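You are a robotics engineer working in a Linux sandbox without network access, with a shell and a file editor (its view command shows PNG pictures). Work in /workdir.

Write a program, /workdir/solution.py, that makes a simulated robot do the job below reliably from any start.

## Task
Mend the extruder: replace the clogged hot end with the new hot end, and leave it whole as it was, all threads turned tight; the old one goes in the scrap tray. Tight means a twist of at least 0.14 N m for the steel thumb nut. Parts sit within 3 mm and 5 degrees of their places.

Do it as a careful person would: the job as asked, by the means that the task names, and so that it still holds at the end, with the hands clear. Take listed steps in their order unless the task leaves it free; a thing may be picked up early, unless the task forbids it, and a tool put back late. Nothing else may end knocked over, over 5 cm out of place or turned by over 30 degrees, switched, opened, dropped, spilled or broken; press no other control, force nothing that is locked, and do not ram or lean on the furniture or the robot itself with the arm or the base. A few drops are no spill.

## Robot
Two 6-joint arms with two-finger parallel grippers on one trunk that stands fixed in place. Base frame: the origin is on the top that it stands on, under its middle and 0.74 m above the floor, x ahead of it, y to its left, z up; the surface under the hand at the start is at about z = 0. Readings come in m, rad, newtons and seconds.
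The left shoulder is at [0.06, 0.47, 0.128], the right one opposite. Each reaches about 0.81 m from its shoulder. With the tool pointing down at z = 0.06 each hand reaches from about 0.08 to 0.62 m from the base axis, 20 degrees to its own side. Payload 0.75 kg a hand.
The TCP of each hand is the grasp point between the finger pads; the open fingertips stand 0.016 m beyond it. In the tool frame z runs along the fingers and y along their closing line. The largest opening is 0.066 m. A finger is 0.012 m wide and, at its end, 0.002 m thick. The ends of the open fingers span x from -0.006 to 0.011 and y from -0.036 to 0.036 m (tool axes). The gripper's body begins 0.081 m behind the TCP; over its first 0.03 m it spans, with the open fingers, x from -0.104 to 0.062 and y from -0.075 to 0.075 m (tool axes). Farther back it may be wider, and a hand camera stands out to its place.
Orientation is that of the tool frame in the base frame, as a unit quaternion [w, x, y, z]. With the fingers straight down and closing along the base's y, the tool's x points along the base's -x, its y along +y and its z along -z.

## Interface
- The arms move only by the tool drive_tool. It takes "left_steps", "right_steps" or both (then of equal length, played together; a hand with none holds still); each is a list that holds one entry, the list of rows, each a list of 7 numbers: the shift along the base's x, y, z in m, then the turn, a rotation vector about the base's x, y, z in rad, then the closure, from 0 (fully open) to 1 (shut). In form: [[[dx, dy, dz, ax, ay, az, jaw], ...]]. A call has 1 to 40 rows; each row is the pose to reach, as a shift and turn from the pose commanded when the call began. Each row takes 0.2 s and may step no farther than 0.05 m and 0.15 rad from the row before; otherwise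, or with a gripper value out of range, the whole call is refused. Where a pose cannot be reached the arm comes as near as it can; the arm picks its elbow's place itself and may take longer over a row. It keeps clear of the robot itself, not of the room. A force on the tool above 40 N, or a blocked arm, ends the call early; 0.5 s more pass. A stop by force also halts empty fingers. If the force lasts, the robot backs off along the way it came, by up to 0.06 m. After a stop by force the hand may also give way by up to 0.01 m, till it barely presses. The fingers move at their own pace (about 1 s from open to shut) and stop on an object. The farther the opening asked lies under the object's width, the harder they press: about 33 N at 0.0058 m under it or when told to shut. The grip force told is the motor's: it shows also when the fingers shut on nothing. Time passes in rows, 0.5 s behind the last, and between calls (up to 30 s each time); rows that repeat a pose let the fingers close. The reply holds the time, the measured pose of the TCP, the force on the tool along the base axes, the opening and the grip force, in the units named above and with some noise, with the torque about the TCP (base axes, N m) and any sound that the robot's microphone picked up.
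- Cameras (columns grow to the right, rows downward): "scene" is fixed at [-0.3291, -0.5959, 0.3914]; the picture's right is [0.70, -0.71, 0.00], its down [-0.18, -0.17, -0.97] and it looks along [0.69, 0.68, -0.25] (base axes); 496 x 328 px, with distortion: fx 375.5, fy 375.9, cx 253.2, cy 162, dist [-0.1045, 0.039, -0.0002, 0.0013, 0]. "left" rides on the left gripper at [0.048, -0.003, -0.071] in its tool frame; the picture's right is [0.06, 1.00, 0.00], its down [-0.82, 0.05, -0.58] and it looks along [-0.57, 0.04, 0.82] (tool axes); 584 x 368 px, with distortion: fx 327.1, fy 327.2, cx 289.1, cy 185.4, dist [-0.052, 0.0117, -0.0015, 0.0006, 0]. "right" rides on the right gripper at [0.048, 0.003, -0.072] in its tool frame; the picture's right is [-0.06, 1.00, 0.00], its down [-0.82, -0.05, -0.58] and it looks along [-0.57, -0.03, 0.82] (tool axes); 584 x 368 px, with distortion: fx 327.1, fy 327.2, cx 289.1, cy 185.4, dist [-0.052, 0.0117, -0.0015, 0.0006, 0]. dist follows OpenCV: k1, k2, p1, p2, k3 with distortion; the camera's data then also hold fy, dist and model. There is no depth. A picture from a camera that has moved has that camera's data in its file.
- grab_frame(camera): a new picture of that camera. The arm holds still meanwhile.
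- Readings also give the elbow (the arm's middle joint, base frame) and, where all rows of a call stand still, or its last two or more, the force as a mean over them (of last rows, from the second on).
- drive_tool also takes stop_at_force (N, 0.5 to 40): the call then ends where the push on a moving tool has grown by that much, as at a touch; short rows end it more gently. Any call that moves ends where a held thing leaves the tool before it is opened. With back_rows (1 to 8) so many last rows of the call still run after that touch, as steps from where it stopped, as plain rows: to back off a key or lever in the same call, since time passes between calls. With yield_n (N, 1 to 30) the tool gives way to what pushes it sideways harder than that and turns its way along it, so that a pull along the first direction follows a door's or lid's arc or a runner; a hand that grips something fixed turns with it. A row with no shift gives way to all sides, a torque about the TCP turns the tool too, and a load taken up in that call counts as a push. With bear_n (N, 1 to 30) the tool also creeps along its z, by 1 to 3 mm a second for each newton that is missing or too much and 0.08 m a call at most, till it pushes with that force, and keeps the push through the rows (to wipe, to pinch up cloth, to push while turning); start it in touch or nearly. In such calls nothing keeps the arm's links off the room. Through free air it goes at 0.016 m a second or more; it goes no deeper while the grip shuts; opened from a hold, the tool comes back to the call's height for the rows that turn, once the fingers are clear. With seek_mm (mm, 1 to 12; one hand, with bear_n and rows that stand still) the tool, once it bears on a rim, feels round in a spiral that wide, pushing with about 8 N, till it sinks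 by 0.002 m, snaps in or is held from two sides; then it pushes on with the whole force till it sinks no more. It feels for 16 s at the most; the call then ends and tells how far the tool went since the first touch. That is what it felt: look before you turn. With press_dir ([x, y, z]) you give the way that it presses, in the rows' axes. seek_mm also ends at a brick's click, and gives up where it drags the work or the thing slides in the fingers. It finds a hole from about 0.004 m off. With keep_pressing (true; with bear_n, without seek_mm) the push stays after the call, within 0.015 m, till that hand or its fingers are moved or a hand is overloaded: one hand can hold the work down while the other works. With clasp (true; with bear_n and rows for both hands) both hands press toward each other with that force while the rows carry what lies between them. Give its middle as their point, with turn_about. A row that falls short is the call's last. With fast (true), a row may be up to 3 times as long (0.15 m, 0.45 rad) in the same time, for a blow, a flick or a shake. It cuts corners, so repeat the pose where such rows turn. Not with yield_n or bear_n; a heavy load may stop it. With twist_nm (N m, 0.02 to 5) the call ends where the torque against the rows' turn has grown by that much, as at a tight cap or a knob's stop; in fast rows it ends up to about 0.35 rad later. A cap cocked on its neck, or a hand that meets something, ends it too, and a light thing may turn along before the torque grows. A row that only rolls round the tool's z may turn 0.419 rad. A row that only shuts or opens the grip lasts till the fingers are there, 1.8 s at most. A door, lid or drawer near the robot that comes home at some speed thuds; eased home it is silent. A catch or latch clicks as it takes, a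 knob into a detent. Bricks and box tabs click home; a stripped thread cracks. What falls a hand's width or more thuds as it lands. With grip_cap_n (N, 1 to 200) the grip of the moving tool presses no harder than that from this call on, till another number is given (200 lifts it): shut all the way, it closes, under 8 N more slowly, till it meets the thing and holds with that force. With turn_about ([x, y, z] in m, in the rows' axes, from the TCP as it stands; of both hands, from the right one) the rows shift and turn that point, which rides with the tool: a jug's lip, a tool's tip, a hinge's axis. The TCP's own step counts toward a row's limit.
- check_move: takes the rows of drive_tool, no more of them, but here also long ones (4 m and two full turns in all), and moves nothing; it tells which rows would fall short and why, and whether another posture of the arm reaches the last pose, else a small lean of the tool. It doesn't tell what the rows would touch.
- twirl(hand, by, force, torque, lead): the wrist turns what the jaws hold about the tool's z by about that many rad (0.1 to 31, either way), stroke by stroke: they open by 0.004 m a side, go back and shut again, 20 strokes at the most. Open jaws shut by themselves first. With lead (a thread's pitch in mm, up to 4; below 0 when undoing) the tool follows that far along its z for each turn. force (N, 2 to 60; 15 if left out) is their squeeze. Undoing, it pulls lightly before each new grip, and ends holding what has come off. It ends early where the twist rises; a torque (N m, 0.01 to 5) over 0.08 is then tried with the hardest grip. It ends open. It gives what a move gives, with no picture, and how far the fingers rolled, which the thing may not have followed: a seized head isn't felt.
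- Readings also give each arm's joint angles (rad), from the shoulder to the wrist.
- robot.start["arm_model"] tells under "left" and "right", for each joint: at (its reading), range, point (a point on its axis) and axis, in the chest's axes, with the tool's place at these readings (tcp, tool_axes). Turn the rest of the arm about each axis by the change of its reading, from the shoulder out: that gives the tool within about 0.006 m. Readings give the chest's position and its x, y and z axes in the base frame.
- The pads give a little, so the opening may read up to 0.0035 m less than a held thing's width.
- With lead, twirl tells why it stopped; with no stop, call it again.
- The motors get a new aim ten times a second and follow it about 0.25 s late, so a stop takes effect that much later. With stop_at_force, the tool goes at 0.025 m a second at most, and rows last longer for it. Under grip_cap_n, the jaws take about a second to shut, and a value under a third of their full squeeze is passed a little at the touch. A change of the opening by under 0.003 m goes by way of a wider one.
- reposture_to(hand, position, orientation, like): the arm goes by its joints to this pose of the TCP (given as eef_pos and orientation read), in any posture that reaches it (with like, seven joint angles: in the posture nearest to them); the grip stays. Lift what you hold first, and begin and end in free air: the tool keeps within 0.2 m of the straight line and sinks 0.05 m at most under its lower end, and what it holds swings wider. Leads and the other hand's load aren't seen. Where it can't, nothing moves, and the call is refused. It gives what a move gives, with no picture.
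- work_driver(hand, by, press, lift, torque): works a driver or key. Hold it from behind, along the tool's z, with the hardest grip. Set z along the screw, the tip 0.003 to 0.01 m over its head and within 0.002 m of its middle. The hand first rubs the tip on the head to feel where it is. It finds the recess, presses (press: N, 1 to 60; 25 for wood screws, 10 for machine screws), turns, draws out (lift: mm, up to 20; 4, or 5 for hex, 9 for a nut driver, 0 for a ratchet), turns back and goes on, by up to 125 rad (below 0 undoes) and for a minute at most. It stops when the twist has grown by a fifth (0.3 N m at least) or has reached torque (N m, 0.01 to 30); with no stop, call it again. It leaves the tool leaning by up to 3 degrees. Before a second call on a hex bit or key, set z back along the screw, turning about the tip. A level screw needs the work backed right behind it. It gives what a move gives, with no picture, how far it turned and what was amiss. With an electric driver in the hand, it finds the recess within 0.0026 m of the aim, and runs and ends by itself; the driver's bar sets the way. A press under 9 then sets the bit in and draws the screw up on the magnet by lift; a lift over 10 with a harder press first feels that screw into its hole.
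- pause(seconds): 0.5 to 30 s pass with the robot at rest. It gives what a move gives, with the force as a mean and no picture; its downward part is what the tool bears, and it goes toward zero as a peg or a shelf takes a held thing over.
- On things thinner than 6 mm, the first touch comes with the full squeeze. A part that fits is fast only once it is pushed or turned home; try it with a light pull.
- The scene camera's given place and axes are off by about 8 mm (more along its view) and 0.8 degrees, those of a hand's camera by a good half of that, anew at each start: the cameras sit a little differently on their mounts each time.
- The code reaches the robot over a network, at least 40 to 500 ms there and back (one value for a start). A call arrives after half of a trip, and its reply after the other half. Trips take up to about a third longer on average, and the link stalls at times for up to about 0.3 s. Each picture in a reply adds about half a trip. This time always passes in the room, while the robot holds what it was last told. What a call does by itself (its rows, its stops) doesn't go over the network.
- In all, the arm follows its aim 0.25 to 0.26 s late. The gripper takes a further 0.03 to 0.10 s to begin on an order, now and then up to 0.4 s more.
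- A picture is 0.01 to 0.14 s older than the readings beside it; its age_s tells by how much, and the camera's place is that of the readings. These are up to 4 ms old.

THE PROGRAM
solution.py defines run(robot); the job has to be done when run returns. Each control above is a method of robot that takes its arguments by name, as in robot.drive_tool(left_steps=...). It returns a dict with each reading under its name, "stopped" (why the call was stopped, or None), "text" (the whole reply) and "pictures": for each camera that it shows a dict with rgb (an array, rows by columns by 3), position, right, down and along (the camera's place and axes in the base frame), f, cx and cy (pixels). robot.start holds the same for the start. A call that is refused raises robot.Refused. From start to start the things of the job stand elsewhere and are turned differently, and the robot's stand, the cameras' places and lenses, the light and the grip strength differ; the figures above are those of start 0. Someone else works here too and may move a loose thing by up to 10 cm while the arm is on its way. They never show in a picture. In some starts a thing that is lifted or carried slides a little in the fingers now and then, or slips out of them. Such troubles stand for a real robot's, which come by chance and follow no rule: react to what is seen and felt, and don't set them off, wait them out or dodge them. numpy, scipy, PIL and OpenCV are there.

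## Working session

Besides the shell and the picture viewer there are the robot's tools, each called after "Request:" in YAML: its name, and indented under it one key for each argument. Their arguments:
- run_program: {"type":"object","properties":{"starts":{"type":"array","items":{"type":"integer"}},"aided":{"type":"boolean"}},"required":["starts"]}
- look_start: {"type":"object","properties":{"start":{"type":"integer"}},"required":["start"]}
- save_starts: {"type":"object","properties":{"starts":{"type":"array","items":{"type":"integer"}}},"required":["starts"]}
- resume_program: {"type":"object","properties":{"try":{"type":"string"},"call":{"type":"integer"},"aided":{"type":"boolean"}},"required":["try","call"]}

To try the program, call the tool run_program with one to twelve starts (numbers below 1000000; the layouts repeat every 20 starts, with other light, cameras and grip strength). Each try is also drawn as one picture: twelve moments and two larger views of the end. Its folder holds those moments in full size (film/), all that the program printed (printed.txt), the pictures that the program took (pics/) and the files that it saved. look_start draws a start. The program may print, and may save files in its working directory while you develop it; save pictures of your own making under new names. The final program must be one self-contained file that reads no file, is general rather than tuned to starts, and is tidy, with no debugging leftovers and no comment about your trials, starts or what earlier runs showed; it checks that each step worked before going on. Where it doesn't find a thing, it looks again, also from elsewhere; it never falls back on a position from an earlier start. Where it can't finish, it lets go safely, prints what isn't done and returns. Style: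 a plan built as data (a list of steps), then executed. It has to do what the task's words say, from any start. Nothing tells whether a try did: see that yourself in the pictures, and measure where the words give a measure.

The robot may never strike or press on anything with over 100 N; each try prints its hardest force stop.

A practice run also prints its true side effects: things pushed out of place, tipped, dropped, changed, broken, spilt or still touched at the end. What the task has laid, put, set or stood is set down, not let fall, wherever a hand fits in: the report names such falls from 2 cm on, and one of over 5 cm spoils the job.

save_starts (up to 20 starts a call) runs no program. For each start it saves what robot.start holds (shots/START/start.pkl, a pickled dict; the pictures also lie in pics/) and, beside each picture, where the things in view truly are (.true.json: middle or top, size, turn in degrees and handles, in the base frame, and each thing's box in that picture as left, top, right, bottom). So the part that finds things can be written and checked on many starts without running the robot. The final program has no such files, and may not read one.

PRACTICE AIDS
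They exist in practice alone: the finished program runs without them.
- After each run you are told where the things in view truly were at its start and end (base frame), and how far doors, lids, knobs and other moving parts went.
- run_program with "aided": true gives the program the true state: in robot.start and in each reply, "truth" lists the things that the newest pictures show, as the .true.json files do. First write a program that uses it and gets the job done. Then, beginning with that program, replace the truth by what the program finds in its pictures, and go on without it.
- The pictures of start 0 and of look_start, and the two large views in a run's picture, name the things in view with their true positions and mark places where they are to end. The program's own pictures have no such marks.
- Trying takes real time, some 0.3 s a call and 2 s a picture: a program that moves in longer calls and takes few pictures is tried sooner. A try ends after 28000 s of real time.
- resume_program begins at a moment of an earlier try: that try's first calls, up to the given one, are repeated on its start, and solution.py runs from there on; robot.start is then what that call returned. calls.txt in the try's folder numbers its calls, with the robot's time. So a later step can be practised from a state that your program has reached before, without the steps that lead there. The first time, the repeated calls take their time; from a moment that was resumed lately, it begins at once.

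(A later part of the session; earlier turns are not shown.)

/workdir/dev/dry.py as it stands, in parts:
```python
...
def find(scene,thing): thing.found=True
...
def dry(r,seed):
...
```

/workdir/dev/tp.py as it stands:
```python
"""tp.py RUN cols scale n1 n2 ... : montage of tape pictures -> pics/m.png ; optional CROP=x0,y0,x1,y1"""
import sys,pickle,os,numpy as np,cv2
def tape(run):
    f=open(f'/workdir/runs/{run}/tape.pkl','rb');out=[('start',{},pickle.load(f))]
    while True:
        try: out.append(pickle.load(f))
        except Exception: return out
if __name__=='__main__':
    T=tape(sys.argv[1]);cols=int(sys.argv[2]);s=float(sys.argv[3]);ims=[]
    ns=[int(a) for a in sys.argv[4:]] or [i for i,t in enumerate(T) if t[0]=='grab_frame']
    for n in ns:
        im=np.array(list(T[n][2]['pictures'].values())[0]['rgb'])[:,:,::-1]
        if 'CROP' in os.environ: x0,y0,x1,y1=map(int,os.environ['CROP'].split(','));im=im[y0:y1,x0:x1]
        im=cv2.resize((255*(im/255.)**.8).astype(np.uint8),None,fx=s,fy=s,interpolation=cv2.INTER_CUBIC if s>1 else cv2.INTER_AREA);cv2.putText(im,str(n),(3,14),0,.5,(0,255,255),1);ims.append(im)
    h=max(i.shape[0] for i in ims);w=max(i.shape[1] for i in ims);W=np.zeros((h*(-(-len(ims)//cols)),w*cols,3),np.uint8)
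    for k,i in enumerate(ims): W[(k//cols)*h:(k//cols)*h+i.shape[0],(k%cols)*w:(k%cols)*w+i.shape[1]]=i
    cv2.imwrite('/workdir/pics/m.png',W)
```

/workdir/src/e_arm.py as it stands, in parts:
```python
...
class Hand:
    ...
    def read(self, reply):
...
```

```bash
cd /workdir && cat src/i_steps.py
```

```text
# ---------------------------------------------------------------- taking and putting

NEARBY = [(0, 0), (0, 0), (1.3, 0), (-1.3, 0), (0, 1.3), (0, -1.3), (1.8, 1.8), (-1.8, -1.8), (1.8, -1.8), (-1.8, 1.8)]


def close_on(hand, part, grip):
    hand.set_opening(0)
    if abs(hand.opening - grip.width) > max(3 * MM, 0.09 * grip.width):
        raise Trouble("the fingers haven't got the " + part.name)


def take_hold(hand, part, grip):
    part.pose, part.holder, part.grip, hand.load = inverse(hand.tool()) @ part.pose, hand, grip, part


def slide_to(hand, T, enough):
    """Moves the held part up or down its seat toward the tool's pose T, and eases it sideways wherever it sticks.

    Tells whether it came near enough.
    """
    back = np.sign(hand.tool()[2, 3] - T[2, 3]) * MM
    for shift in NEARBY[1:] * 2:
        goal = shifted(T, 1.5 * MM * np.r_[shift, 0])
        if any(shift):
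            hand.straight(shifted(goal, (hand.tool()[2, 3] + back - goal[2, 3]) * UP), free=False)
        if hand.creep(goal, 8.5 * MM, 5 * MM) < enough:
            return True
        #DEV note('sticks', shift)
    return False


def reach_for(scene, part, onward):
    """Brings a hand before the part and looks at it, till it lies still there; gives the hand and the grip."""
    for _ in range(5):
        if not part.found:
            find(scene, part)
        choice = best_grip(scene, part, onward)
        if choice is None:
            return None
        hand, part.pose, grip = choice
        #DEV note('best grip', part.name, hand.side, show(part.pose @ grip.pose))
        before = part.pose @ grip.pose
        travel(scene, hand, before @ BACK)
        if check_on(scene, hand, part) and norm(between(before, part.pose @ grip.pose) / spread(7, 10)) < 1:
            return hand, grip
    raise Trouble("the " + part.name + " is not where it was seen")


def pick_up(scene, part, onward):
    """Grips the part and lifts it clear; tells whether there was room for a hand."""
    choice = reach_for(scene, part, onward)
    if choice is None:
        return False
    hand, grip = choice
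    T, rise = part.pose @ grip.pose, part.first_lift(part.pose)
    hand.set_opening(grip.opening)
    hand.settle(T @ BACK, PAD, 1.5 * MM, 3)
    if hand.creep(T @ pose([0, 0, -4 * MM]), 6 * MM) > 7 * MM:
        raise Trouble("the fingers met something beside the " + part.name)
    hand.settle(T, PAD, 0.7 * MM, 5)
    close_on(hand, part, grip)
    take_hold(hand, part, grip)
    above = shifted(hand.tool(), rise * UP)
    if not slide_to(hand, above, 8 * MM):
        slide_to(hand, shifted(T, -9 * MM * UP), 12.5 * MM)
        release(scene, part)
        raise Trouble("the " + part.name + " sticks")
    hand.straight(above)
    look_in_hand(scene, part)
    return True


def back_off(hand, opening):
    hand.set_opening(opening)
    hand.straight(hand.tool() @ BACK)


def release(scene, part):
    """Lets go of the part where it rests, draws back and checks that it is still there."""
    hand = part.holder
    hand.relax()
    hand.let_go()
    back_off(hand, part.grip.opening)
    if not check_on(scene, hand, part):
        part.lose()
        find(scene, part)


def set_down(scene, part, T):
    """Lowers the held part to the pose T, till it rests there with a light push, and lets go."""
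    hand = part.holder
    travel(scene, hand, shifted(T, 18 * MM * UP) @ inverse(part.pose))
    look_in_hand(scene, part)
    hand.settle(shifted(T, 6 * MM * UP) @ inverse(part.pose), PAD, 2 * MM, 2)
    left = hand.creep(shifted(T, -7 * MM * UP) @ inverse(part.pose), 4.5 * MM, 4 * MM)
    #DEV note('set down', part.name, 'height', round(left / MM - 7, 1))
    if left > 16 * MM:
        raise Trouble("the " + part.name + " doesn't come to rest where it should")
    release(scene, part)


def set_aside(scene, part):
    """Sets the held part down on a free spot, as nearly upright as the grip allows."""
    rests = [rest for rest in part.rests if points_down(rest @ inverse(part.pose))]
    spots = (T for rest in rests for T in islice(free_spots(scene, part, part.holder, rest), 1200 // len(rests)))
    set_down(scene, part, best_place(scene, part, spots, 16))


def turning_costs(scene, part, rest):
    """For each hand and side grip in which the part can be taken, what it costs to set it down in this rest."""
    grips = [grip for grip in part.side_grips if points_down(rest @ grip.pose)
             and any(points_down(T @ grip.pose) for T in part.turned(part.pose)) and clears(part, grip)]
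    choices = {(hand, grip) for _, hand, _, grip in grips_at(scene, part, part.pose, onward_costs(scene, part, grips, None))}
    spots = {hand: list(islice(free_spots(scene, part, hand, rest), 48)) for hand in scene.hands}
    return {(hand, grip): min((stance(scene, hand, part, T, grip) for T in spots[hand]), default=np.inf)
            for hand, grip in product(scene.hands, grips) if (hand, grip) in choices}


def stand_up(scene, part):
    """Finds the part if it is lost, and turns it upright if it has tumbled; that may take several grips."""
    for _ in range(6):
        if not part.found:
            find(scene, part)
        if not (part.grip in part.side_grips if part.holder else part.tumbled()):
            return
        if not (part.holder or any(pick_up(scene, part, turning_costs(scene, part, rest)) for rest in part.rests)):
            part.lose()
            break
        set_aside(scene, part)
    raise Trouble("the " + part.name + " cannot be turned upright")


def fetch(scene, part, ends):
    """Ends with the part in a grip that suits one of these poses; if need be, it is first moved to a free spot."""
    for _ in range(4):
        onward = onward_costs(scene, part, part.grips, ends)
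        if not (part.holder or pick_up(scene, part, onward)
                or pick_up(scene, part, onward_costs(scene, part, part.spare_grips, None))):
            part.found = False
            break
        if ends is None or part.grip in part.grips and part.swing() < 12 * DEG and any(
                stance(scene, part.holder, part, T, part.grip, part.pose) < np.inf for T in ends):
            return
        set_down(scene, part, best_place(scene, part, spots_to_grip_anew(scene, part, onward), 3))
    raise Trouble("no hand can get at the " + part.name)


def enter(scene, part, seat, depth):
    """Brings the held part over its seat and lets the studs or the hole take it, by up to this depth."""
    hand, entry, held = part.holder, part.box[0, 2] * UP, part.pose
    arms = carry(held, part.points) - PAD
    dip = np.linalg.norm(arms[:, ::2], axis=1).max() + (arms @ held[:3, 2]).min()     # were it to swing on the way

    def over(height, shift=(0, 0)):
        return shifted(seat, np.r_[shift, 0] * MM + (part.rise + height) * UP) @ inverse(part.pose)

    def look_again():
        view = hand.look()
        scene.sight_stand(view)
        if not look_in_hand(scene, part, view):
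            set_aside(scene, part)
            raise Trouble("the " + part.name + " doesn't lie right in the fingers")
        if norm(np.cross(held[:3, 2], part.pose[:3, 2])) > 7 * DEG:
            raise Trouble("the " + part.name + " has swung in the fingers")

    travel(scene, hand, over(16 * MM + 0.7 * dip))
    look_again()
    hand.settle(over(8 * MM), carry(part.pose, entry), 1.5 * MM)
    for shift in NEARBY:
        look_again()
        hand.settle(over(3 * MM, shift), carry(part.pose, entry), 0.4 * MM)
        hand.lean(seat[2, 3] + part.rise - depth - part.where()[2, 3])
        #DEV note('enter', part.name, shift, mmdeg(part.off_seat()))
        if part.off_seat()[2] < part.rise - 3 * MM:
            return
        hand.lean(depth)
        hand.straight(over(7 * MM))
    raise Trouble("the " + part.name + " doesn't find its seat")


def seated(part):
    off = part.off_seat()
    #DEV note('off seat', part.name, mmdeg(off))
    return part.found and not part.holder and norm(off[:3]) < 2.2 * MM and norm(off[3:]) < 3.5 * DEG


# ---------------------------------------------------------------- the nuts

STROKE = 5.4                   # rad; nearly all that the wrist can roll
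PITCH = 0.7 * MM
BESIDE_MOTOR = 25.5 * MM       # the opening at which the fingers pass between a nut and the motor
SNUG = 0.11                    # N m; a twist that tells that the nut is down
FIRM = (0.24, 0.22, 0.2, 0.18, 0.16)    # N m; the job asks for 0.14, and the most that the fingers can give is taken


def round_nut(hand, part, height, roll):
    """The tool's pose with the pads round a nut at this height over its seat, and the wrist rolled so far."""
    T = shifted(part.seat, height * UP) @ part.grips[0].pose
    q = hand.joints(T) if hand.joints(T) is not None else hand.joints(T @ place_mm(0, 0, 0, 90))
    if q is None:
        return None
    yaw = heading(hand.tool(q)[:3, 0]) - heading(T[:3, 0]) + q[5] - roll
    return shifted(part.seat, height * UP) @ pose(axes=rot(yaw * UP)) @ part.grips[0].pose


def nut_hand(scene, part):
    """The hand that reaches this nut's stud with the least strain."""
    def cost(hand):
        T = round_nut(hand, part, 30 * MM, 0.0)
        q = None if T is None else hand.joints(T)
        return np.inf if q is None else strain(hand, q)
    return min(scene.hands, key=cost)


def come_to_nut(scene, part, roll):
    """Puts the open fingers round a nut that is on its stud; gives the hand and the nut's height."""
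    hand = nut_hand(scene, part)
    travel(scene, hand, round_nut(hand, part, 38 * MM, roll))
    if not (check_on(scene, hand, part) and part.near_seat()):
        raise Trouble("the " + part.name + " is not seen on its stud")
    height = max(part.off_seat()[2], 0.0) if part.off_seat()[2] > 1.2 * MM else 0.0
    hand.set_opening(BESIDE_MOTOR)
    hand.settle(round_nut(hand, part, height + 13 * MM, roll), PAD, 0.8 * MM, 6)
    if hand.creep(round_nut(hand, part, height + 2 * MM, roll)) > 5 * MM:
        raise Trouble("the fingers met something beside the " + part.name)
    hand.settle(round_nut(hand, part, height, roll), PAD, 0.7 * MM, 4)
    return hand, height


def grip_again(hand, part, height, roll):
    """Opens the fingers a little, rolls the wrist back and grips the nut anew."""
    hand.set_opening(BESIDE_MOTOR)
    if norm((carry(hand.tool(), PAD) - part.seat[:3, 3])[:2]) > 1.8 * MM:
        hand.settle(round_nut(hand, part, height + 2 * MM, hand.q[5]), PAD, MM, 3)
    hand.spin(hand.aim[5] - roll, PAD)
    hand.settle(round_nut(hand, part, height, roll), PAD, 1.3 * MM, 4)
    close_on(hand, part, part.grips[0])


def comes_off(hand):
    """Whether the nut in the fingers follows a light pull; if not, the pull is taken back."""
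    aim = hand.aim
    behind = hand.lean(8 * MM)
    #DEV note('pull', round(behind / MM, 1))
    if behind > 5 * MM:
        hand.send([aim])
    return behind <= 5 * MM


def unscrew(scene, part):
    """Turns the nut off its stud, and ends holding it."""
    hand, height = come_to_nut(scene, part, STROKE / 2)
    close_on(hand, part, part.grips[0])
    scene.untouched = False
    for _ in range(16):
        rise = PITCH * STROKE / (2 * np.pi) * (height < 4.2 * MM)
        hand.spin(STROKE, PAD, rise)
        height += rise
        part.pose = shifted(part.seat, height * UP)
        if height > 3.8 * MM and comes_off(hand):
            grip = part.grips[0]
            part.pose = hand.tool() @ inverse(grip.pose)
            take_hold(hand, part, grip)
            hand.straight(shifted(hand.tool(), 16 * MM * UP))
            if not look_in_hand(scene, part):
                raise Trouble("the " + part.name + " doesn't lie right in the fingers")
            return
        grip_again(hand, part, height, STROKE / 2)
    raise Trouble("the " + part.name + " doesn't come off")


def start_thread(scene, part):
    """Sets the held nut on its stud and turns it till the thread has taken it; gives the hand."""
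    hand = part.holder
    wanted = round_nut(hand, part, 20 * MM, -STROKE / 2) @ part.pose
    enter(scene, part, part.seat @ pose(axes=rot(heading(wanted[:3, 0]) * UP)), 9 * MM)
    middle, height = part.pose[:3, 3], part.off_seat()[2]
    hand.let_go()
    for _ in range(4):
        hand.spin(-STROKE, middle, -PITCH)
        if not comes_off(hand):
            hand.relax()
            return hand
        hand.lean(-9 * MM)
        hand.relax()
        grip_again(hand, part, height, -STROKE / 2)
        middle = PAD
    raise Trouble("the thread doesn't take the " + part.name)


def turn_till(hand, part, height, angle, twist, step=0.38):
    """Grips the nut anew and turns it on by up to this angle; tells whether it resisted with this twist."""
    grip_again(hand, part, height, -STROKE / 2)
    resisted = not hand.spin(-angle, PAD, -PITCH * angle / (2 * np.pi) * (height > 0), step, twist_nm=twist)
    #DEV note('turn', part.name, angle, twist, resisted, round(hand.q[5] + STROKE / 2, 2), hand.opening)
    hand.relax()
    return resisted and hand.opening > part.grips[0].width - 1.2 * MM


def screw_down(hand, part, height):
    """Runs the nut down its thread and makes it tight; tells whether a firm twist was reached twice over."""
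    part.pose = part.seat
    for twist in FIRM:
        for _ in range(12):
            if turn_till(hand, part, height, STROKE, SNUG):
                break
            height = max(height - PITCH * STROKE / (2 * np.pi), 0.0)
        else:
            return False
        height = 0.0
        if turn_till(hand, part, height, 1.0, twist) and turn_till(hand, part, height, 1.0, twist, 0.2):
            #DEV note('tightened', part.name, twist)
            return True
    return False


# ---------------------------------------------------------------- the steps of the job

def off_the_extruder(part):
    return part.found and not part.holder and part.centre()[2] < 45 * MM and norm(part.centre()[:2]) > 50 * MM


def take_off_nut(scene, name):
    part = scene.parts[name]
    stand_up(scene, part)
    if not part.holder and part.near_seat():
        unscrew(scene, part)
    take_off(scene, name)


def take_off(scene, name):
    part = scene.parts[name]
    stand_up(scene, part)
    if not off_the_extruder(part):
        fetch(scene, part, None)
        set_aside(scene, part)
    if not off_the_extruder(part):
        raise Trouble("the " + name + " is not on the table")


def in_tray(scene, part):
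    local = carry(inverse(scene.tray.pose) @ part.where(), part.points)
    return part.found and not part.holder and (np.abs(local).max(0) < np.array([78, 58, 45]) * MM).all()


def scrap(scene, name):
    part = scene.parts[name]
    stand_up(scene, part)
    if not part.holder:
        find(scene, scene.tray)
    if not in_tray(scene, part):
        fetch(scene, part, list(places_in_tray(scene, part)))
        for _ in range(3):
            T, before = best_place(scene, part, places_in_tray(scene, part)), scene.tray.pose
            travel(scene, part.holder, shifted(T, part.headroom(T) * UP) @ inverse(part.pose))
            if not spot(scene, part.holder.look(), scene.tray):
                raise Trouble("the tray is not where it was")
            if norm(between(before, scene.tray.pose) / spread(8, 8)) < 1:
                break
        set_down(scene, part, best_place(scene, part, places_in_tray(scene, part)))
    if not in_tray(scene, part):
        raise Trouble("the " + name + " is not in the tray")


def put_on(scene, name):
    part = scene.parts[name]
    stand_up(scene, part)
    if not seated(part):
        fetch(scene, part, part.turned(part.seat))
        seat = best_place(scene, part, part.turned(part.seat))
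        enter(scene, part, seat, 8 * MM)
        if not slide_to(part.holder, shifted(seat, -9 * MM * UP) @ inverse(part.pose), 12.5 * MM):
            raise Trouble("the " + name + " sticks above its seat")
        release(scene, part)
    if not seated(part):
        raise Trouble("the " + name + " doesn't sit right")
    part.pose = part.seat


def put_on_nut(scene, name):
    part = scene.parts[name]
    stand_up(scene, part)
    if not part.holder and part.near_seat():
        hand, height = come_to_nut(scene, part, -STROKE / 2)
    else:
        fetch(scene, part, part.turned(part.seat)[::6])
        hand, height = start_thread(scene, part), 3.5 * MM
    tight = screw_down(hand, part, height)
    back_off(hand, BESIDE_MOTOR)
    if not (check_on(scene, hand, part) and seated(part)):
        raise Trouble("the " + name + " is not down on the motor unit")
    if not tight:
        raise Trouble("the " + name + " is not tight")
    part.pose = part.seat


def clear_hands(scene):
    for hand in scene.hands:
        park(scene, hand)


PLAN = [("find the extruder", find_extruder),
        ("calibrate the right hand", calibrate, "right"),
        ("calibrate the left hand", calibrate, "left"),
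        ("find the tray and the new hot end", survey),
        ("take off the right nut", take_off_nut, "right nut"),
        ("take off the left nut", take_off_nut, "left nut"),
        ("take off the motor unit", take_off, "motor unit"),
        ("take off the clamp plate", take_off, "clamp plate"),
        ("lay the clogged hot end in the scrap tray", scrap, "clogged hot end"),
        ("put in the new hot end", put_on, "new hot end"),
        ("put on the clamp plate", put_on, "clamp plate"),
        ("put on the motor unit", put_on, "motor unit"),
        ("screw on the right nut", put_on_nut, "right nut"),
        ("screw on the left nut", put_on_nut, "left nut"),
        ("take the hands away", clear_hands)]
CAUTION = (1, 1, 0.7, 0.7, 0.5, 0.5, 0.35)     # the share of its usual margins that the hand keeps in each attempt at a step


def get_clear(scene):
    """After trouble, lifts a held part off whatever it touches, and draws empty fingers back."""
    for hand in scene.hands:
        if hand.parked:
            continue
        hand.relax()
        part = hand.load
        if part:
            rise = part.rise + 10 * MM - part.off_seat()[2] if part.near_seat() else 15 * MM
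            above = shifted(hand.tool(), rise * UP)
            q = hand.joints(above, hand.q)
            hemmed_in = q is None or clearance(scene, hand, q, hand.opening, [part]) < 1
            if hemmed_in and not part.near_seat() or slide_to(hand, above, 8 * MM):
                continue
            hand.relax()
            hand.let_go().lose()
        if clearance(scene, hand, hand.q, hand.opening, berth=WIDE_BERTH) < 1 or hand.closure == 1:
            back_off(hand, min(max(hand.opening + 7 * MM * (hand.closure == 1), BESIDE_MOTOR), FULL_OPENING))


def safely(action, *arguments):
    """Runs the action; gives what went wrong, or None."""
    try:
        action(*arguments)
    except Exception as trouble:
        #DEV report(action, trouble, arguments[0].robot.n)
        return str(trouble)
    return None


def empty_hands(scene):
    for hand in scene.hands:
        if hand.load:
            set_aside(scene, hand.load)


def let_down(hand):
    """Lowers the held part right where it is, till it touches, and lets go."""
    part = hand.load
    height = carry(part.where(), part.points)[:, 2].min()
    hand.creep(shifted(hand.tool(), -(height + 5 * MM) * UP), 4.5 * MM)
    hand.relax()
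    hand.let_go()
    back_off(hand, part.grip.opening)


def give_up(scene):
    safely(empty_hands, scene)
    for hand in scene.hands:
        if hand.load:
            safely(let_down, hand)
        safely(park, scene, hand)


def run(robot):
    #DEV robot = Tape(robot)
    scene = Scene(robot)
    for number, (title, action, *arguments) in enumerate(PLAN):
        #DEV note('=====', title, robot.n); keep(scene, number)
        for attempt, scene.caution in enumerate(CAUTION):
            trouble = safely(action, scene, *arguments)
            if trouble is None:
                break
            if safely(get_clear, scene):
                safely(get_clear, scene)
            if attempt in (2, 4):
                safely(empty_hands, scene)
        else:
            give_up(scene)
            print("Stopped, because " + trouble + ". Not done: " + "; ".join(step[0] for step in PLAN[number:]) + ".")
            return
    print("The extruder is mended.")
```

```bash
cd /workdir && cat dev/dry.py dev/env.py dev/hook.py dev/res.py dev/t_find.py build.py
```

```text
"""dry.py SEED0 N RUN..: the real planner on the real maps, without vision or physics, with random moves of loose things"""
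exec(open('/workdir/dev/env.py').read())
import os,traceback
V=os.environ.get('V');PM=float(os.environ.get('PM',0.3))
LOG=[]
def note(*a):
    if V and a[0] not in ('   settle','   creep'): print(*a)
def keep(*a): pass
def report(action,trouble,n):
    LOG.append('T:'+str(trouble)[:60])
    if V or not isinstance(trouble,Trouble): print('TROUBLE',action.__name__,trouble);traceback.print_exc() if not isinstance(trouble,Trouble) else 0
def _send(self,aims,closure=None,**o):
    self.closure,self.parked=self.closure if closure is None else closure,False
    self.aim=self.q=aims[-1];self.sag=np.zeros(6);self.commanded=self.chain.forward(self.q)[0];self.force=np.zeros(3)
    if closure is not None: self.opening=FULL_OPENING*(1-closure)
    self.robot.n+=1
    return True
Hand.send=_send
Hand.look=lambda self: None
_creep=Hand.creep
def creep(self,T,slack=0,step=0):
    p=self.load
    if p:
        low=carry(T@p.pose,p.points)[:,2].min();P=T@p.pose
        floor=p.seat[2,3]-P[2,3] if norm((P-p.seat)[:2,3])<8*MM else -low+(4*MM if 'clog' in p.name else 0)
        if floor>0: self.straight(shifted(T,floor*UP));return floor
    self.straight(T);return 0.0
Hand.creep=creep
Hand.lean=lambda self,rise:(self.straight(shifted(self.tool(),rise*UP)),0.0)[1]
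def close_on(hand,part,grip): hand.set_opening(0);hand.opening=grip.width
def look_in_hand(*a): return True
Scene.sight_stand=lambda *a: True
def comes_off(hand): return SC.step<6
def screw_down(hand,part,h): part.pose=part.seat;return True
def find(scene,thing): thing.found=True
def disturb(scene,part):
    if part.near_seat() or part in scene.moved or part.name.startswith('clog') or scene.step in(4,5,6,7) and part is not scene.tray: return
    scene.moved.append(part)
    if RNG.random()>PM: return
    for _ in range(200):
        a,d=RNG.uniform(0,7),RNG.uniform(.04,.1);T=shifted(part.pose,d*np.array([np.cos(a),np.sin(a),0]));P=carry(T,part.points[::3])
        if scene.room_at(P).min()>0 or part is scene.tray or part.name=='new hot end':
            if min(t.gap(P).min() for t in scene.things if t is not part and t.pose is not None and not t.holder)>10*MM and P[:,0].min()>-.4:
                part.pose=T;LOG.append('moved %s (%d,%d)'%(part.name[:5],*(part.centre()[:2]/MM)));return
def check_on(scene,hand,part):
    hand.set_opening(FULL_OPENING)
    if part.near_seat(): part.pose=part.seat@pose(axes=rot(part.round*heading(part.pose[:3,0])*UP))
    elif sys._getframe(1).f_code.co_name=='reach_for': disturb(scene,part)
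    else: LOG.append('%s:%s(%d,%d)'%(part.name[:5],hand.side[0],*(part.centre()[:2]/MM)))
    return True
def spot(scene,view,thing): disturb(scene,thing);return True
def dry(r,seed):
    global SC,RNG
    K0,K1=map(int,os.environ.get('K','4,15').split(','));SC=sc=known(r,K0);RNG=np.random.default_rng(seed);sc.moved=[];sc.robot.n=0;LOG.clear();t=time.time()
    if sc.wall.pose is None: sc.wall.pose=pose([.435,0,0])
    for h in sc.hands: h.commanded=h.chain.forward(h.q)[0];h.aim=h.q;h.force=np.zeros(3)
    def marked(k,f):
        def g(scene,*a): scene.step=k;return f(scene,*a)
        g.__name__=f.__name__;return g
    G=globals();full=G['PLAN'];G['PLAN']=[(p[0],marked(k,p[1]),*p[2:]) for k,p in enumerate(full)][K0:K1];S=G['Scene'];G['Scene']=lambda robot: sc;G['Tape']=lambda r:r
    out=[];G['print']=print if V else lambda *a,**k: out.append(' '.join(map(str,a)))
    try: run(sc.robot)
    finally: G['PLAN']=full;G['Scene']=S;del G['print']
    ok='mended' in ''.join(out[-1:]);tr=[l for l in LOG if l[0]=='T']
    print(r,seed,'ok' if ok else 'FAIL','%ds'%(time.time()-t),len(tr),' '.join(LOG) if (tr or not ok or os.environ.get('A')) else '',[o[:200] for o in out[:-1]] or '',flush=True)
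if __name__=='__main__':
    for k in range(int(sys.argv[2])):
        for r in sys.argv[3:]: dry(r,int(sys.argv[1])+k)
import sys;sys.path.insert(0,'/workdir');sys.path.insert(0,'/workdir/dev')
from build import build
exec(compile(build('dev'),'sol','exec'))
from tp import tape
exec(open('/workdir/dev/viz.py').read())
def note(*a): print(*a)
class Fake:
    class Refused(Exception): pass
    def __init__(s,start): s.start=start

def views(run):
    T=tape(run);f=open(f'/workdir/runs/{run}/views.pkl','rb');D={}
    while True:
        try: n,side,P,tool,op=pickle.load(f)
        except Exception: break
        D[n]=(side,P,tool,op)
    def get(n):
        side,P,tool,op=D[n];v=View(T[n][2]['pictures'][side]);v.pose=P;v.tool=tool;v.opening=op;v.n=n;return v
    return get,sorted(D)
def scene_of(run):
    T=tape(run);sc=Scene(Fake(T[0][2]));sc.calibration.state=pickle.load(open(f'/workdir/runs/{run}/state.pkl','rb'));get,ns=views(run);V=[]
    for n in ns:
        v=get(n);v.hand=sc.hands[list(T[n][2]['pictures'])[0]=='left'];V.append(v)
    return sc,V

def known(run,k):
    """the scene as it was known before plan step k"""
    T=tape(run);K=pickle.load(open(f'/workdir/runs/{run}/known{k:02d}.pkl','rb'));sc=Scene(Fake(T[0][2]))
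    sc.calibration.state,sc.calibration.covariance,sc.room,sc.untouched=K['state'],K['cov'],K['room'],K['untouched']
    for i,(name,P,found,box) in enumerate(K['things']):
        if name=='leaflet': sc.things.append(Thing(name,leaflet(box[:,1]/MM),P))
        else: sc.things[i].pose,sc.things[i].found=P,found
    for h,(q,aim,sag,cl,pk,op) in zip(sc.hands,K['hands']): h.q,h.aim,h.sag,h.closure,h.parked,h.opening=q,aim,sag,cl,pk,op
    sc.tape=T
    return sc
def plan_view(sc,extra=(),out='/workdir/pics/m.png',s=3):
    im=np.zeros((241,241,3),np.uint8);im[sc.room>0]=(70,110,70);im=cv2.resize(im[::-1,::-1],None,fx=s,fy=s,interpolation=cv2.INTER_NEAREST)
    def dots(P,c):
        for p in P: cv2.circle(im,(int((120.5-p[1]/CELL)*s),int((120.5-p[0]/CELL)*s)),0,c,-1)
    for t in sc.things:
        if t.pose is not None: dots(carry(t.where(),t.points[::1+len(t.points)//3000]),(255,255,255) if t.name not in sc.parts else (0,200,255))
    for P,c in extra: dots(P,c)
    if out: cv2.imwrite(out,im)
    return im

# ---- dev only
import pickle as _pk, time as _time, os as _os
np.set_printoptions(suppress=True,linewidth=220,precision=2)
def note(*a): print(*a,file=open('log.txt','a'))
def mmdeg(t): return (np.r_[np.array(t[:3])/MM,np.array(t[3:])/DEG]).round(2)
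def show(T): return mmdeg(np.r_[T[:3,3],rotvec(T[:3,:3])])
class Tape:
    def __init__(s,r):
        s.r=r;s.start=r.start;s.Refused=r.Refused;s.n=0;s.t=r.start['time'];s.f=open('tape.pkl','wb');_pk.dump(r.start,s.f)
    def __getattr__(s,k):
        def call(**kw):
            s.n+=1
            try: o=getattr(s.r,k)(**kw)
            except s.r.Refused as e:
                note('REFUSED',k,e);raise
            s.t=o.get('time',s.t)
            _pk.dump((k,kw,o),s.f);s.f.flush()
            if k!='grab_frame':
                side=kw.get('hand') or ('left' if 'left_steps' in kw else 'right')
                extra=[l for l in o['text'].split('\n') if not l.startswith(('left_','right_','chest','time','left joints allow','right joints allow'))]
                note(' #%d %.0fs'%(s.n,s.t),k[:5],side[0],len(kw[side+'_steps'][0]) if k=='drive_tool' else '',{a:b for a,b in kw.items() if not a.endswith('steps') and a!='hand'} or '','F',o.get(side+'_force'),'Tz',o.get(side+'_ft_torque',[0]*3)[2],'w',o.get(side+'_gripper_width'),o.get(side+'_gripper_force'),o['stopped'] or '',extra or '')
            else: note(' #%d pic'%s.n,kw['camera'])
            return o
        return call

_place=Hand.place
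def _rec(self,view):
    _place(self,view)
    if isinstance(self.robot,Tape) and view.rgb is not self.blank.rgb:
        if not hasattr(view,'n'): view.n=self.robot.n
        with open('views.pkl','ab') as f: _pk.dump((view.n,self.side,view.pose,view.tool,view.opening),f)
    return view
Hand.place=_rec

def keep(sc,number):
    """pickles what is known before each step (for offline work)"""
    _pk.dump(dict(n=sc.robot.n,state=sc.calibration.state,cov=sc.calibration.covariance,room=sc.room,untouched=sc.untouched,
        things=[(t.name,t.pose,t.found,t.box) for t in sc.things],hands=[(h.q,h.aim,h.sag,h.closure,h.parked,h.opening) for h in sc.hands]),open('known%02d.pkl'%number,'wb'))

def report(action,trouble,n):
    import traceback
    note('TROUBLE',action.__name__,trouble);print('trouble',n,action.__name__,str(trouble)[:90])
    if not isinstance(trouble,Trouble): note(traceback.format_exc());print('  BUG',type(trouble).__name__)
"""res.py RUN STEP [extra.py]: solution.py that carries on from plan step STEP of that run (use resume_program with the printed call)"""
import sys,pickle,zlib,base64,numpy as np
sys.path.insert(0,'/workdir');sys.path.insert(0,'/workdir/dev')
from build import build
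run,step=sys.argv[1],int(sys.argv[2])
import os
start=pickle.load(open(f'/workdir/runs/{os.environ.get("FIRST",run)}/tape.pkl','rb'))
for p in start['pictures'].values(): p['rgb']=np.zeros_like(np.asarray(p['rgb']))
K=pickle.load(open(f'/workdir/runs/{run}/known{step:02d}.pkl','rb'))
blob=base64.b64encode(zlib.compress(pickle.dumps((start,K),4))).decode()
src=build('dev')+f'''
import zlib,base64
_start,_K=_pk.loads(zlib.decompress(base64.b64decode("{blob}")))
_init=Scene.__init__
def _resumed(sc,robot):
    robot.start=_start;robot.n=_K['n'];_init(sc,robot);K=_K;c=sc.calibration
    c.state,c.covariance,sc.room,sc.untouched=K['state'],K['cov'],K['room'],K['untouched']
    mean,info=c.state.copy(),np.linalg.inv(c.covariance)
    class Prior(np.ndarray):
        def __matmul__(s,x): return np.asarray(s)@(x-mean)
    c.prior=info.view(Prior);c.prior.__class__.copy=lambda s: np.array(s)
    for i,(name,P,found,box) in enumerate(K['things']):
        if i>=len(sc.things): sc.things.append(Thing(name,leaflet(box[:,1]/MM),P))
        sc.things[i].pose,sc.things[i].found=P,found
    for h,(q,aim,sag,cl,pk,op) in zip(sc.hands,K['hands']): h.q,h.aim,h.sag,h.closure,h.parked,h.opening=q,aim,sag,cl,pk,op;h.commanded=h.chain.forward(aim+sag)[0]
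Scene.__init__=_resumed
PLAN=PLAN[{step}:]
'''
if len(sys.argv)>3: src+=open(sys.argv[3]).read()
compile(src,'s','exec');open('/workdir/solution.py','w').write(src);print('resume',run,'at call',K['n'])
"""regression: survey finder and the hot end in the tray, on saved runs"""
exec(open('/workdir/dev/env.py').read())
import re
def note(*a): pass
for r in sys.argv[1:]:
    try:
        sc=known(r,3);after=known(r,4);get,ns=views(r)
    except Exception as e: print(r,'skip',e);continue
    K=[pickle.load(open(f'/workdir/runs/{r}/known{k:02d}.pkl','rb'))['n'] for k in (3,4,8,9)]
    def V(a,b):
        out=[]
        for n in ns:
            if a<n<=b: v=get(n);v.hand=sc.hands[list(sc.tape[n][2]['pictures'])[0]=='left'];out.append(v)
        return out
    vs=V(K[0],K[1])[:14];t=time.time();sc.map_table(vs);sc.spot_leaflet(vs);line=r
    ref=known(r,9).tray;line+=' old tray %.1f'%(norm(ref.centre()-after.tray.centre())/MM)
    for a,b in ((sc.tray,ref),):
        ok=sc.search(vs,a);line+=' | %s %s'%(a.name[:4],'%.1f'%(norm(a.centre()-b.centre())/MM) if ok and b.found else (ok,b.found))
    line+=' %.0fs'%(time.time()-t)
    sc=known(r,9);p=sc.parts['clogged hot end'];end=p.centre();log=open(f'/workdir/runs/{r}/log.txt').read()
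    n0=int(re.search(r'set down clogged hot end.*\n #(\d+)',log).group(1));line+=' || in tray:'
    for v in V(n0,K[3])[:4]:
        p.pose=None;ok=sc.search([v],p);line+=' %s'%('%.0f'%(norm(p.centre()-end)/MM) if ok else '-')
    print(line,flush=True)
"""build.py [experiment.py] -> solution.py (dev build);  build.py final -> tidy build"""
import sys,glob,re
def source(files): return '\n'.join(open(f).read().rstrip('\n')+'\n' for f in files)
def build(arg):
    src=source(sorted(glob.glob('/workdir/src/*.py')))
    if arg=='final':
        src=''.join(l for l in src.splitlines(True) if not l.lstrip().startswith('#DEV'))
        return re.sub(r'\n{4,}','\n\n\n',src)
    src=re.sub(r'#DEV ','',src)+open('/workdir/dev/hook.py').read()
    if arg and arg!='dev': src+='\n'+open(arg).read()
    return src
if __name__=='__main__':
    s=build(sys.argv[1] if len(sys.argv)>1 else None);compile(s,'solution.py','exec');open('/workdir/solution.py','w').write(s);print(len(s.splitlines()),'lines')
```

```bash
cd /workdir && cp -r src /tmp/src_untested && python - <<'E'
s=open('dev/dry.py').read()
s=s.replace("Hand.look=lambda self: None\n","Hand.look=lambda self: None\nHand.rehearse=lambda self,aims: True\n")
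s=s.replace("def find(scene,thing): thing.found=True","def find(scene,thing): thing.found=True;thing.fallen=False")
open('dev/dry.py','w').write(s)
E
export OMP_NUM_THREADS=1
ls runs | grep -E '^03[3-6]' | tr '\n' ' '
(PM=0.3 timeout 560 python dev/dry.py 0 1 036_start63 036_start67 036_start71 036_start72 036_start73 036_start74 > /tmp/dry1.txt 2>&1 &
PM=0.3 timeout 560 python dev/dry.py 0 1 036_start75 036_start76 036_start77 036_start78 036_start79 036_start82 > /tmp/dry2.txt 2>&1; wait); cat /tmp/dry1.txt /tmp/dry2.txt
```

```text
033_start51 033_start52 033_start53 033_start54 033_start55 033_start56 034_start53 034_start54 034_start57 034_start58 034_start59 034_start63 035_start60 035_start61 035_start63 035_start64 035_start65 035_start66 035_start67 035_start68 035_start69 035_start70 036_start63 036_start67 036_start71 036_start72 036_start73 036_start74 036_start75 036_start76 036_start77 036_start78 036_start79 036_start82 036_start63 0 ok 72s 0  
036_start67 0 ok 64s 0  
036_start71 0 ok 89s 0  
036_start72 0 ok 37s 0  
036_start73 0 ok 42s 0  
036_start74 0 ok 108s 0  
036_start75 0 ok 25s 0  
036_start76 0 ok 49s 0  
036_start77 0 ok 32s 0  
036_start78 0 ok 35s 0  
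036_start79 0 ok 72s 0  
036_start82 0 ok 102s 0  
```

```bash
cd /workdir && export OMP_NUM_THREADS=1
(timeout 500 python dev/t_find.py 036_start63 036_start71 036_start72 036_start73 036_start74 036_start75 > /tmp/f1.txt 2>&1 &
timeout 500 python dev/t_find.py 036_start76 036_start77 036_start78 036_start79 036_start82 035_start60 > /tmp/f2.txt 2>&1; wait); cat /tmp/f1.txt /tmp/f2.txt; grep -n -E "TROUBLE|=====" runs/036_start82/log.txt | cut -c1-150 | head -40; python dev/tp.py 036_start82 2 1.3 281 429 452 277
```

```text
036_start63 old tray 7.2 | tray 7.2 8s || in tray: 0
036_start71 old tray 3.7 | tray 3.7 5s || in tray: - 0
036_start72 old tray 2.6 | tray 2.6 6s || in tray: 0
036_start73 old tray 1.6 | tray 1.6 7s || in tray: - -
036_start74 old tray 5.5 | tray 5.5 5s || in tray: 1
036_start75 old tray 3.0 | tray 3.0 6s || in tray: 4
036_start76 old tray 3.8 | tray 3.8 9s || in tray: 1
036_start77 old tray 4.8 | tray 4.8 4s || in tray: 3
036_start78 old tray 2.2 | tray 2.2 6s || in tray: 0
036_start79 old tray 2.1 | tray 2.1 9s || in tray: 0
036_start82 old tray 1.6 | tray 1.6 7s || in tray: 0
035_start60 old tray 1.6 | tray 1.6 6s || in tray: 0
1:===== find the extruder 0
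9:===== calibrate the right hand 3
66:===== calibrate the left hand 25
124:===== find the tray and the new hot end 48
176:===== take off the right nut 78
303:===== take off the left nut 150
416:===== take off the motor unit 216
492:===== take off the clamp plate 251
546:TROUBLE take_off the clamp plate slipped out of the fingers
561:===== lay the clogged hot end in the scrap tray 281
663:===== put in the new hot end 328
873:===== put on the clamp plate 426
1105:TROUBLE put_on the clamp plate sticks above its seat
1310:TROUBLE put_on the clamp plate sticks above its seat
1523:TROUBLE put_on the clamp plate sticks above its seat
1795:TROUBLE put_on the clamp plate sticks above its seat
1992:TROUBLE put_on the clamp plate sticks above its seat
2245:TROUBLE put_on the clamp plate sticks above its seat
2452:TROUBLE put_on the clamp plate sticks above its seat
Traceback (most recent call last):
  File "/workdir/dev/tp.py", line 12, in <module>
    im=np.array(list(T[n][2]['pictures'].values())[0]['rgb'])[:,:,::-1]
                ~~~~~~~~~~~~~~~~~~~~~~~~~~~~~~~~~~^^^
IndexError: list index out of range
```

```bash
cd /workdir && export OMP_NUM_THREADS=1; sed -n 530,562p runs/036_start82/log.txt | cut -c1-200; sed -n 873,900p runs/036_start82/log.txt | cut -c1-200; grep -n " pic " runs/036_start82/log.txt | awk '{print $2}' | tr '\n' ' ' | cut -c1-900
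```

```text
 #269 614s drive r 4  F [-0.2, 1.4, -2.2] Tz 0.0 w 0.0533 33.1  
   creep [ 0.33 -1.38  0.69  0.15 -0.08  0.06]
 #270 616s drive r 4  F [0.1, -1.0, -2.3] Tz 0.02 w 0.0533 33.1  
   creep [ 0.38 -0.97  0.42  0.22 -0.17  0.09]
 #271 618s drive r 4  F [-0.2, 0.7, -2.7] Tz 0.03 w 0.0533 32.8  
   creep [-0.11 -1.83  1.56  0.14 -0.1   0.05]
 #272 619s drive r 4  F [2.0, 6.2, 0.0] Tz 0.03 w 0.0533 32.7  
   creep [-0.08 -2.29  0.99  0.07 -0.03  0.07]
 #273 620s drive r 4  F [-0.4, -3.9, -3.1] Tz 0.05 w 0.0533 32.9  
 #274 pic right
match clamp plate 274 [-0.11 -0.4   0.1  -0.13 -0.35  0.01] sd [0.14 0.04 0.09 0.4  0.09 0.06] share 0.66 207 alike 0.77
match clamp plate 274 [-0.11 -0.4   0.1  -0.13  6.65 -0.  ] sd [0.14 0.04 0.09 0.41 0.09 0.06] share 0.66 207 alike 0.77
match clamp plate 274 [-0.11 -0.4   0.1  -0.12 -7.34  0.01] sd [0.14 0.04 0.09 0.4  0.09 0.06] share 0.66 207 alike 0.77
in hand clamp plate [ 0.15 -0.    0.18 -0.12  0.31  0.08]
travel right [ 142.55 -379.95   37.19] (34, np.float64(0.178))
 #275 626s drive r 37  F [-3.7, -5.1, -2.0] Tz 0.0 w 0.0 25.0 stopped in row 12 (right hand): the held thing left the tool; the commanded pose is now the measured one ['stopped in row 12 (right hand):
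TROUBLE take_off the clamp plate slipped out of the fingers
 #276 627s drive r 1  F [-2.4, -2.5, -1.7] Tz 0.03 w 0.0 24.6  
 #277 628s drive r 2  F [0.1, -0.8, -0.6] Tz -0.04 w 0.0252 0.0  
 #278 631s drive r 9  F [2.2, 2.8, 0.5] Tz 0.0 w 0.0252 0.0  
travel right [  47.32 -176.37  292.4 ] (6, np.float64(0.292))
 #279 634s drive r 9  F [-1.1, -0.7, -0.7] Tz 0.0 w 0.0252 0.1  
 #280 636s drive r 2  F [-1.0, -2.6, -1.5] Tz 0.03 w 0.0659 0.0  
 #281 pic right
stand right [-0.77 -0.97 -0.84  0.04 -0.16 -0.01] sd [0.16 0.88 0.84 0.41 0.49 0.17] 0.96 110
match clamp plate 281 [ 0.21  0.3   0.02 -0.04  0.04 -0.24] sd [2.51 1.99 1.46 1.95 1.95 2.78] share 0.02 1 alike 0.14
match clamp plate 281 [-0.36 -0.14 -0.06  0.    0.02 -0.07] sd [2.52 3.07 1.41 1.97 1.98 3.6 ] share 0.02 1 alike 0.18
guess clamp plate 281 0.61 [124.32 -52.93   0.     0.     0.   135.  ]
match clamp plate 281 [-3.37 -3.56  1.25  0.13 -0.12  3.73] sd [1.22 1.54 1.86 1.9  2.26 0.37] share 0.89 77 alike 0.96
match clamp plate 281 [-0.22 -0.28  0.26  0.09 -0.09 -0.02] sd [0.92 1.1  1.23 1.48 1.72 0.36] share 0.90 78 alike 0.94
match clamp plate 281 [-0.   -0.03  0.25 -0.21  0.04 -0.01] sd [1.1  1.3  1.23 1.68 1.75 0.37] share 0.83 71 alike 0.95
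===== lay the clogged hot end in the scrap tray 281
 #282 642s drive r 13  F [-0.3, 0.5, -1.2] Tz -0.02 w 0.0659 0.1  
===== put on the clamp plate 426
off seat clamp plate [122.75 -56.75 -78.49  -0.15  -0.37 138.72]
best grip clamp plate right [122.32 -54.95  20.52 -74.12 163.72   0.19]
travel right [122.16 -55.12  65.52] (25, np.float64(0.167))
 #427 956s drive r 40  F [0.1, 0.2, 2.6] Tz -0.01 w 0.0659 0.1  
 #428 958s drive r 5  F [1.6, -0.4, -0.1] Tz -0.04 w 0.0659 0.0  
 #429 pic right
match clamp plate 429 [-0.57  0.3   0.15 -0.41 -0.    0.06] sd [0.24 0.28 0.15 0.51 0.61 0.07] share 0.87 222 alike 0.93
match clamp plate 429 [-0.54  0.33  0.14 -0.45 -0.02  0.06] sd [0.29 0.34 0.15 0.56 0.64 0.07] share 0.81 206 alike 0.98
   settle [ 1.72 12.07  9.35  3.64  0.87  1.93]
 #430 960s drive r 5  F [-0.1, -0.1, -1.9] Tz -0.01 w 0.0659 0.1  
   settle [-1.26 -0.35  0.43 -0.12  0.29  0.09]
 #431 962s drive r 4  F [-0.6, -1.1, -1.2] Tz 0.01 w 0.0659 0.1  
   creep [ 0.22  0.31 -0.5  -0.07 -0.07  0.08]
 #432 964s drive r 4  F [-2.1, -1.9, -1.7] Tz 0.03 w 0.0659 0.0  
   creep [ 0.72  0.64 -0.29 -0.17 -0.04  0.07]
 #433 965s drive r 4  F [0.4, -0.9, 0.0] Tz -0.05 w 0.0659 0.1  
   creep [ 1.12  1.56  0.11  0.27 -0.15 -0.02]
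 #434 967s drive r 4  F [-0.5, -1.6, -1.1] Tz 0.07 w 0.0659 0.1  
   creep [ 1.1   0.7  -0.61  0.02 -0.07  0.21]
 #435 968s drive r 4  F [-0.1, -0.6, -0.6] Tz -0.01 w 0.0659 0.1  
   creep [ 2.53  1.12  1.25  0.21 -0.15 -0.05]
 #436 970s drive r 4  F [-0.6, -2.3, -1.1] Tz 0.03 w 0.0659 0.0  
   creep [ 2.12 -0.15  0.24  0.1  -0.12 -0.14]
   settle [ 2.16 -0.13 -3.76  0.1  -0.12 -0.14]
 #437 971s drive r 4  F [-0.5, -1.4, -0.7] Tz 0.02 w 0.0659 0.0  
   settle [ 1.54 -0.01  0.84  0.07  0.   -0.1 ]
 #438 973s drive r 4  F [-1.0, -1.6, -1.5] Tz 0.0 w 0.0659 0.0  
#3 #5 #7 #9 #11 #13 #15 #17 #19 #21 #23 #25 #28 #30 #32 #34 #36 #38 #40 #42 #44 #46 #48 #50 #52 #54 #56 #58 #60 #62 #66 #68 #70 #72 #74 #76 #78 #81 #138 #140 #150 #155 #205 #207 #216 #220 #239 #241 #251 #254 #274 #281 #284 #287 #314 #316 #318 #328 #332 #353 #356 #366 #368 #389 #392 #398 #426 #429 #446 #448 #452 #543 #546 #639 #642 #739 #749 #752 #769 #771 #773 #865 #867 #957 #966 #968 #984 #986 #988 #1073 #1075 #1170 #1179 
```

```bash
cd /workdir && export OMP_NUM_THREADS=1; python dev/tp.py 036_start82 2 1.3 281 429 452 254
```

```text
(no output)
```

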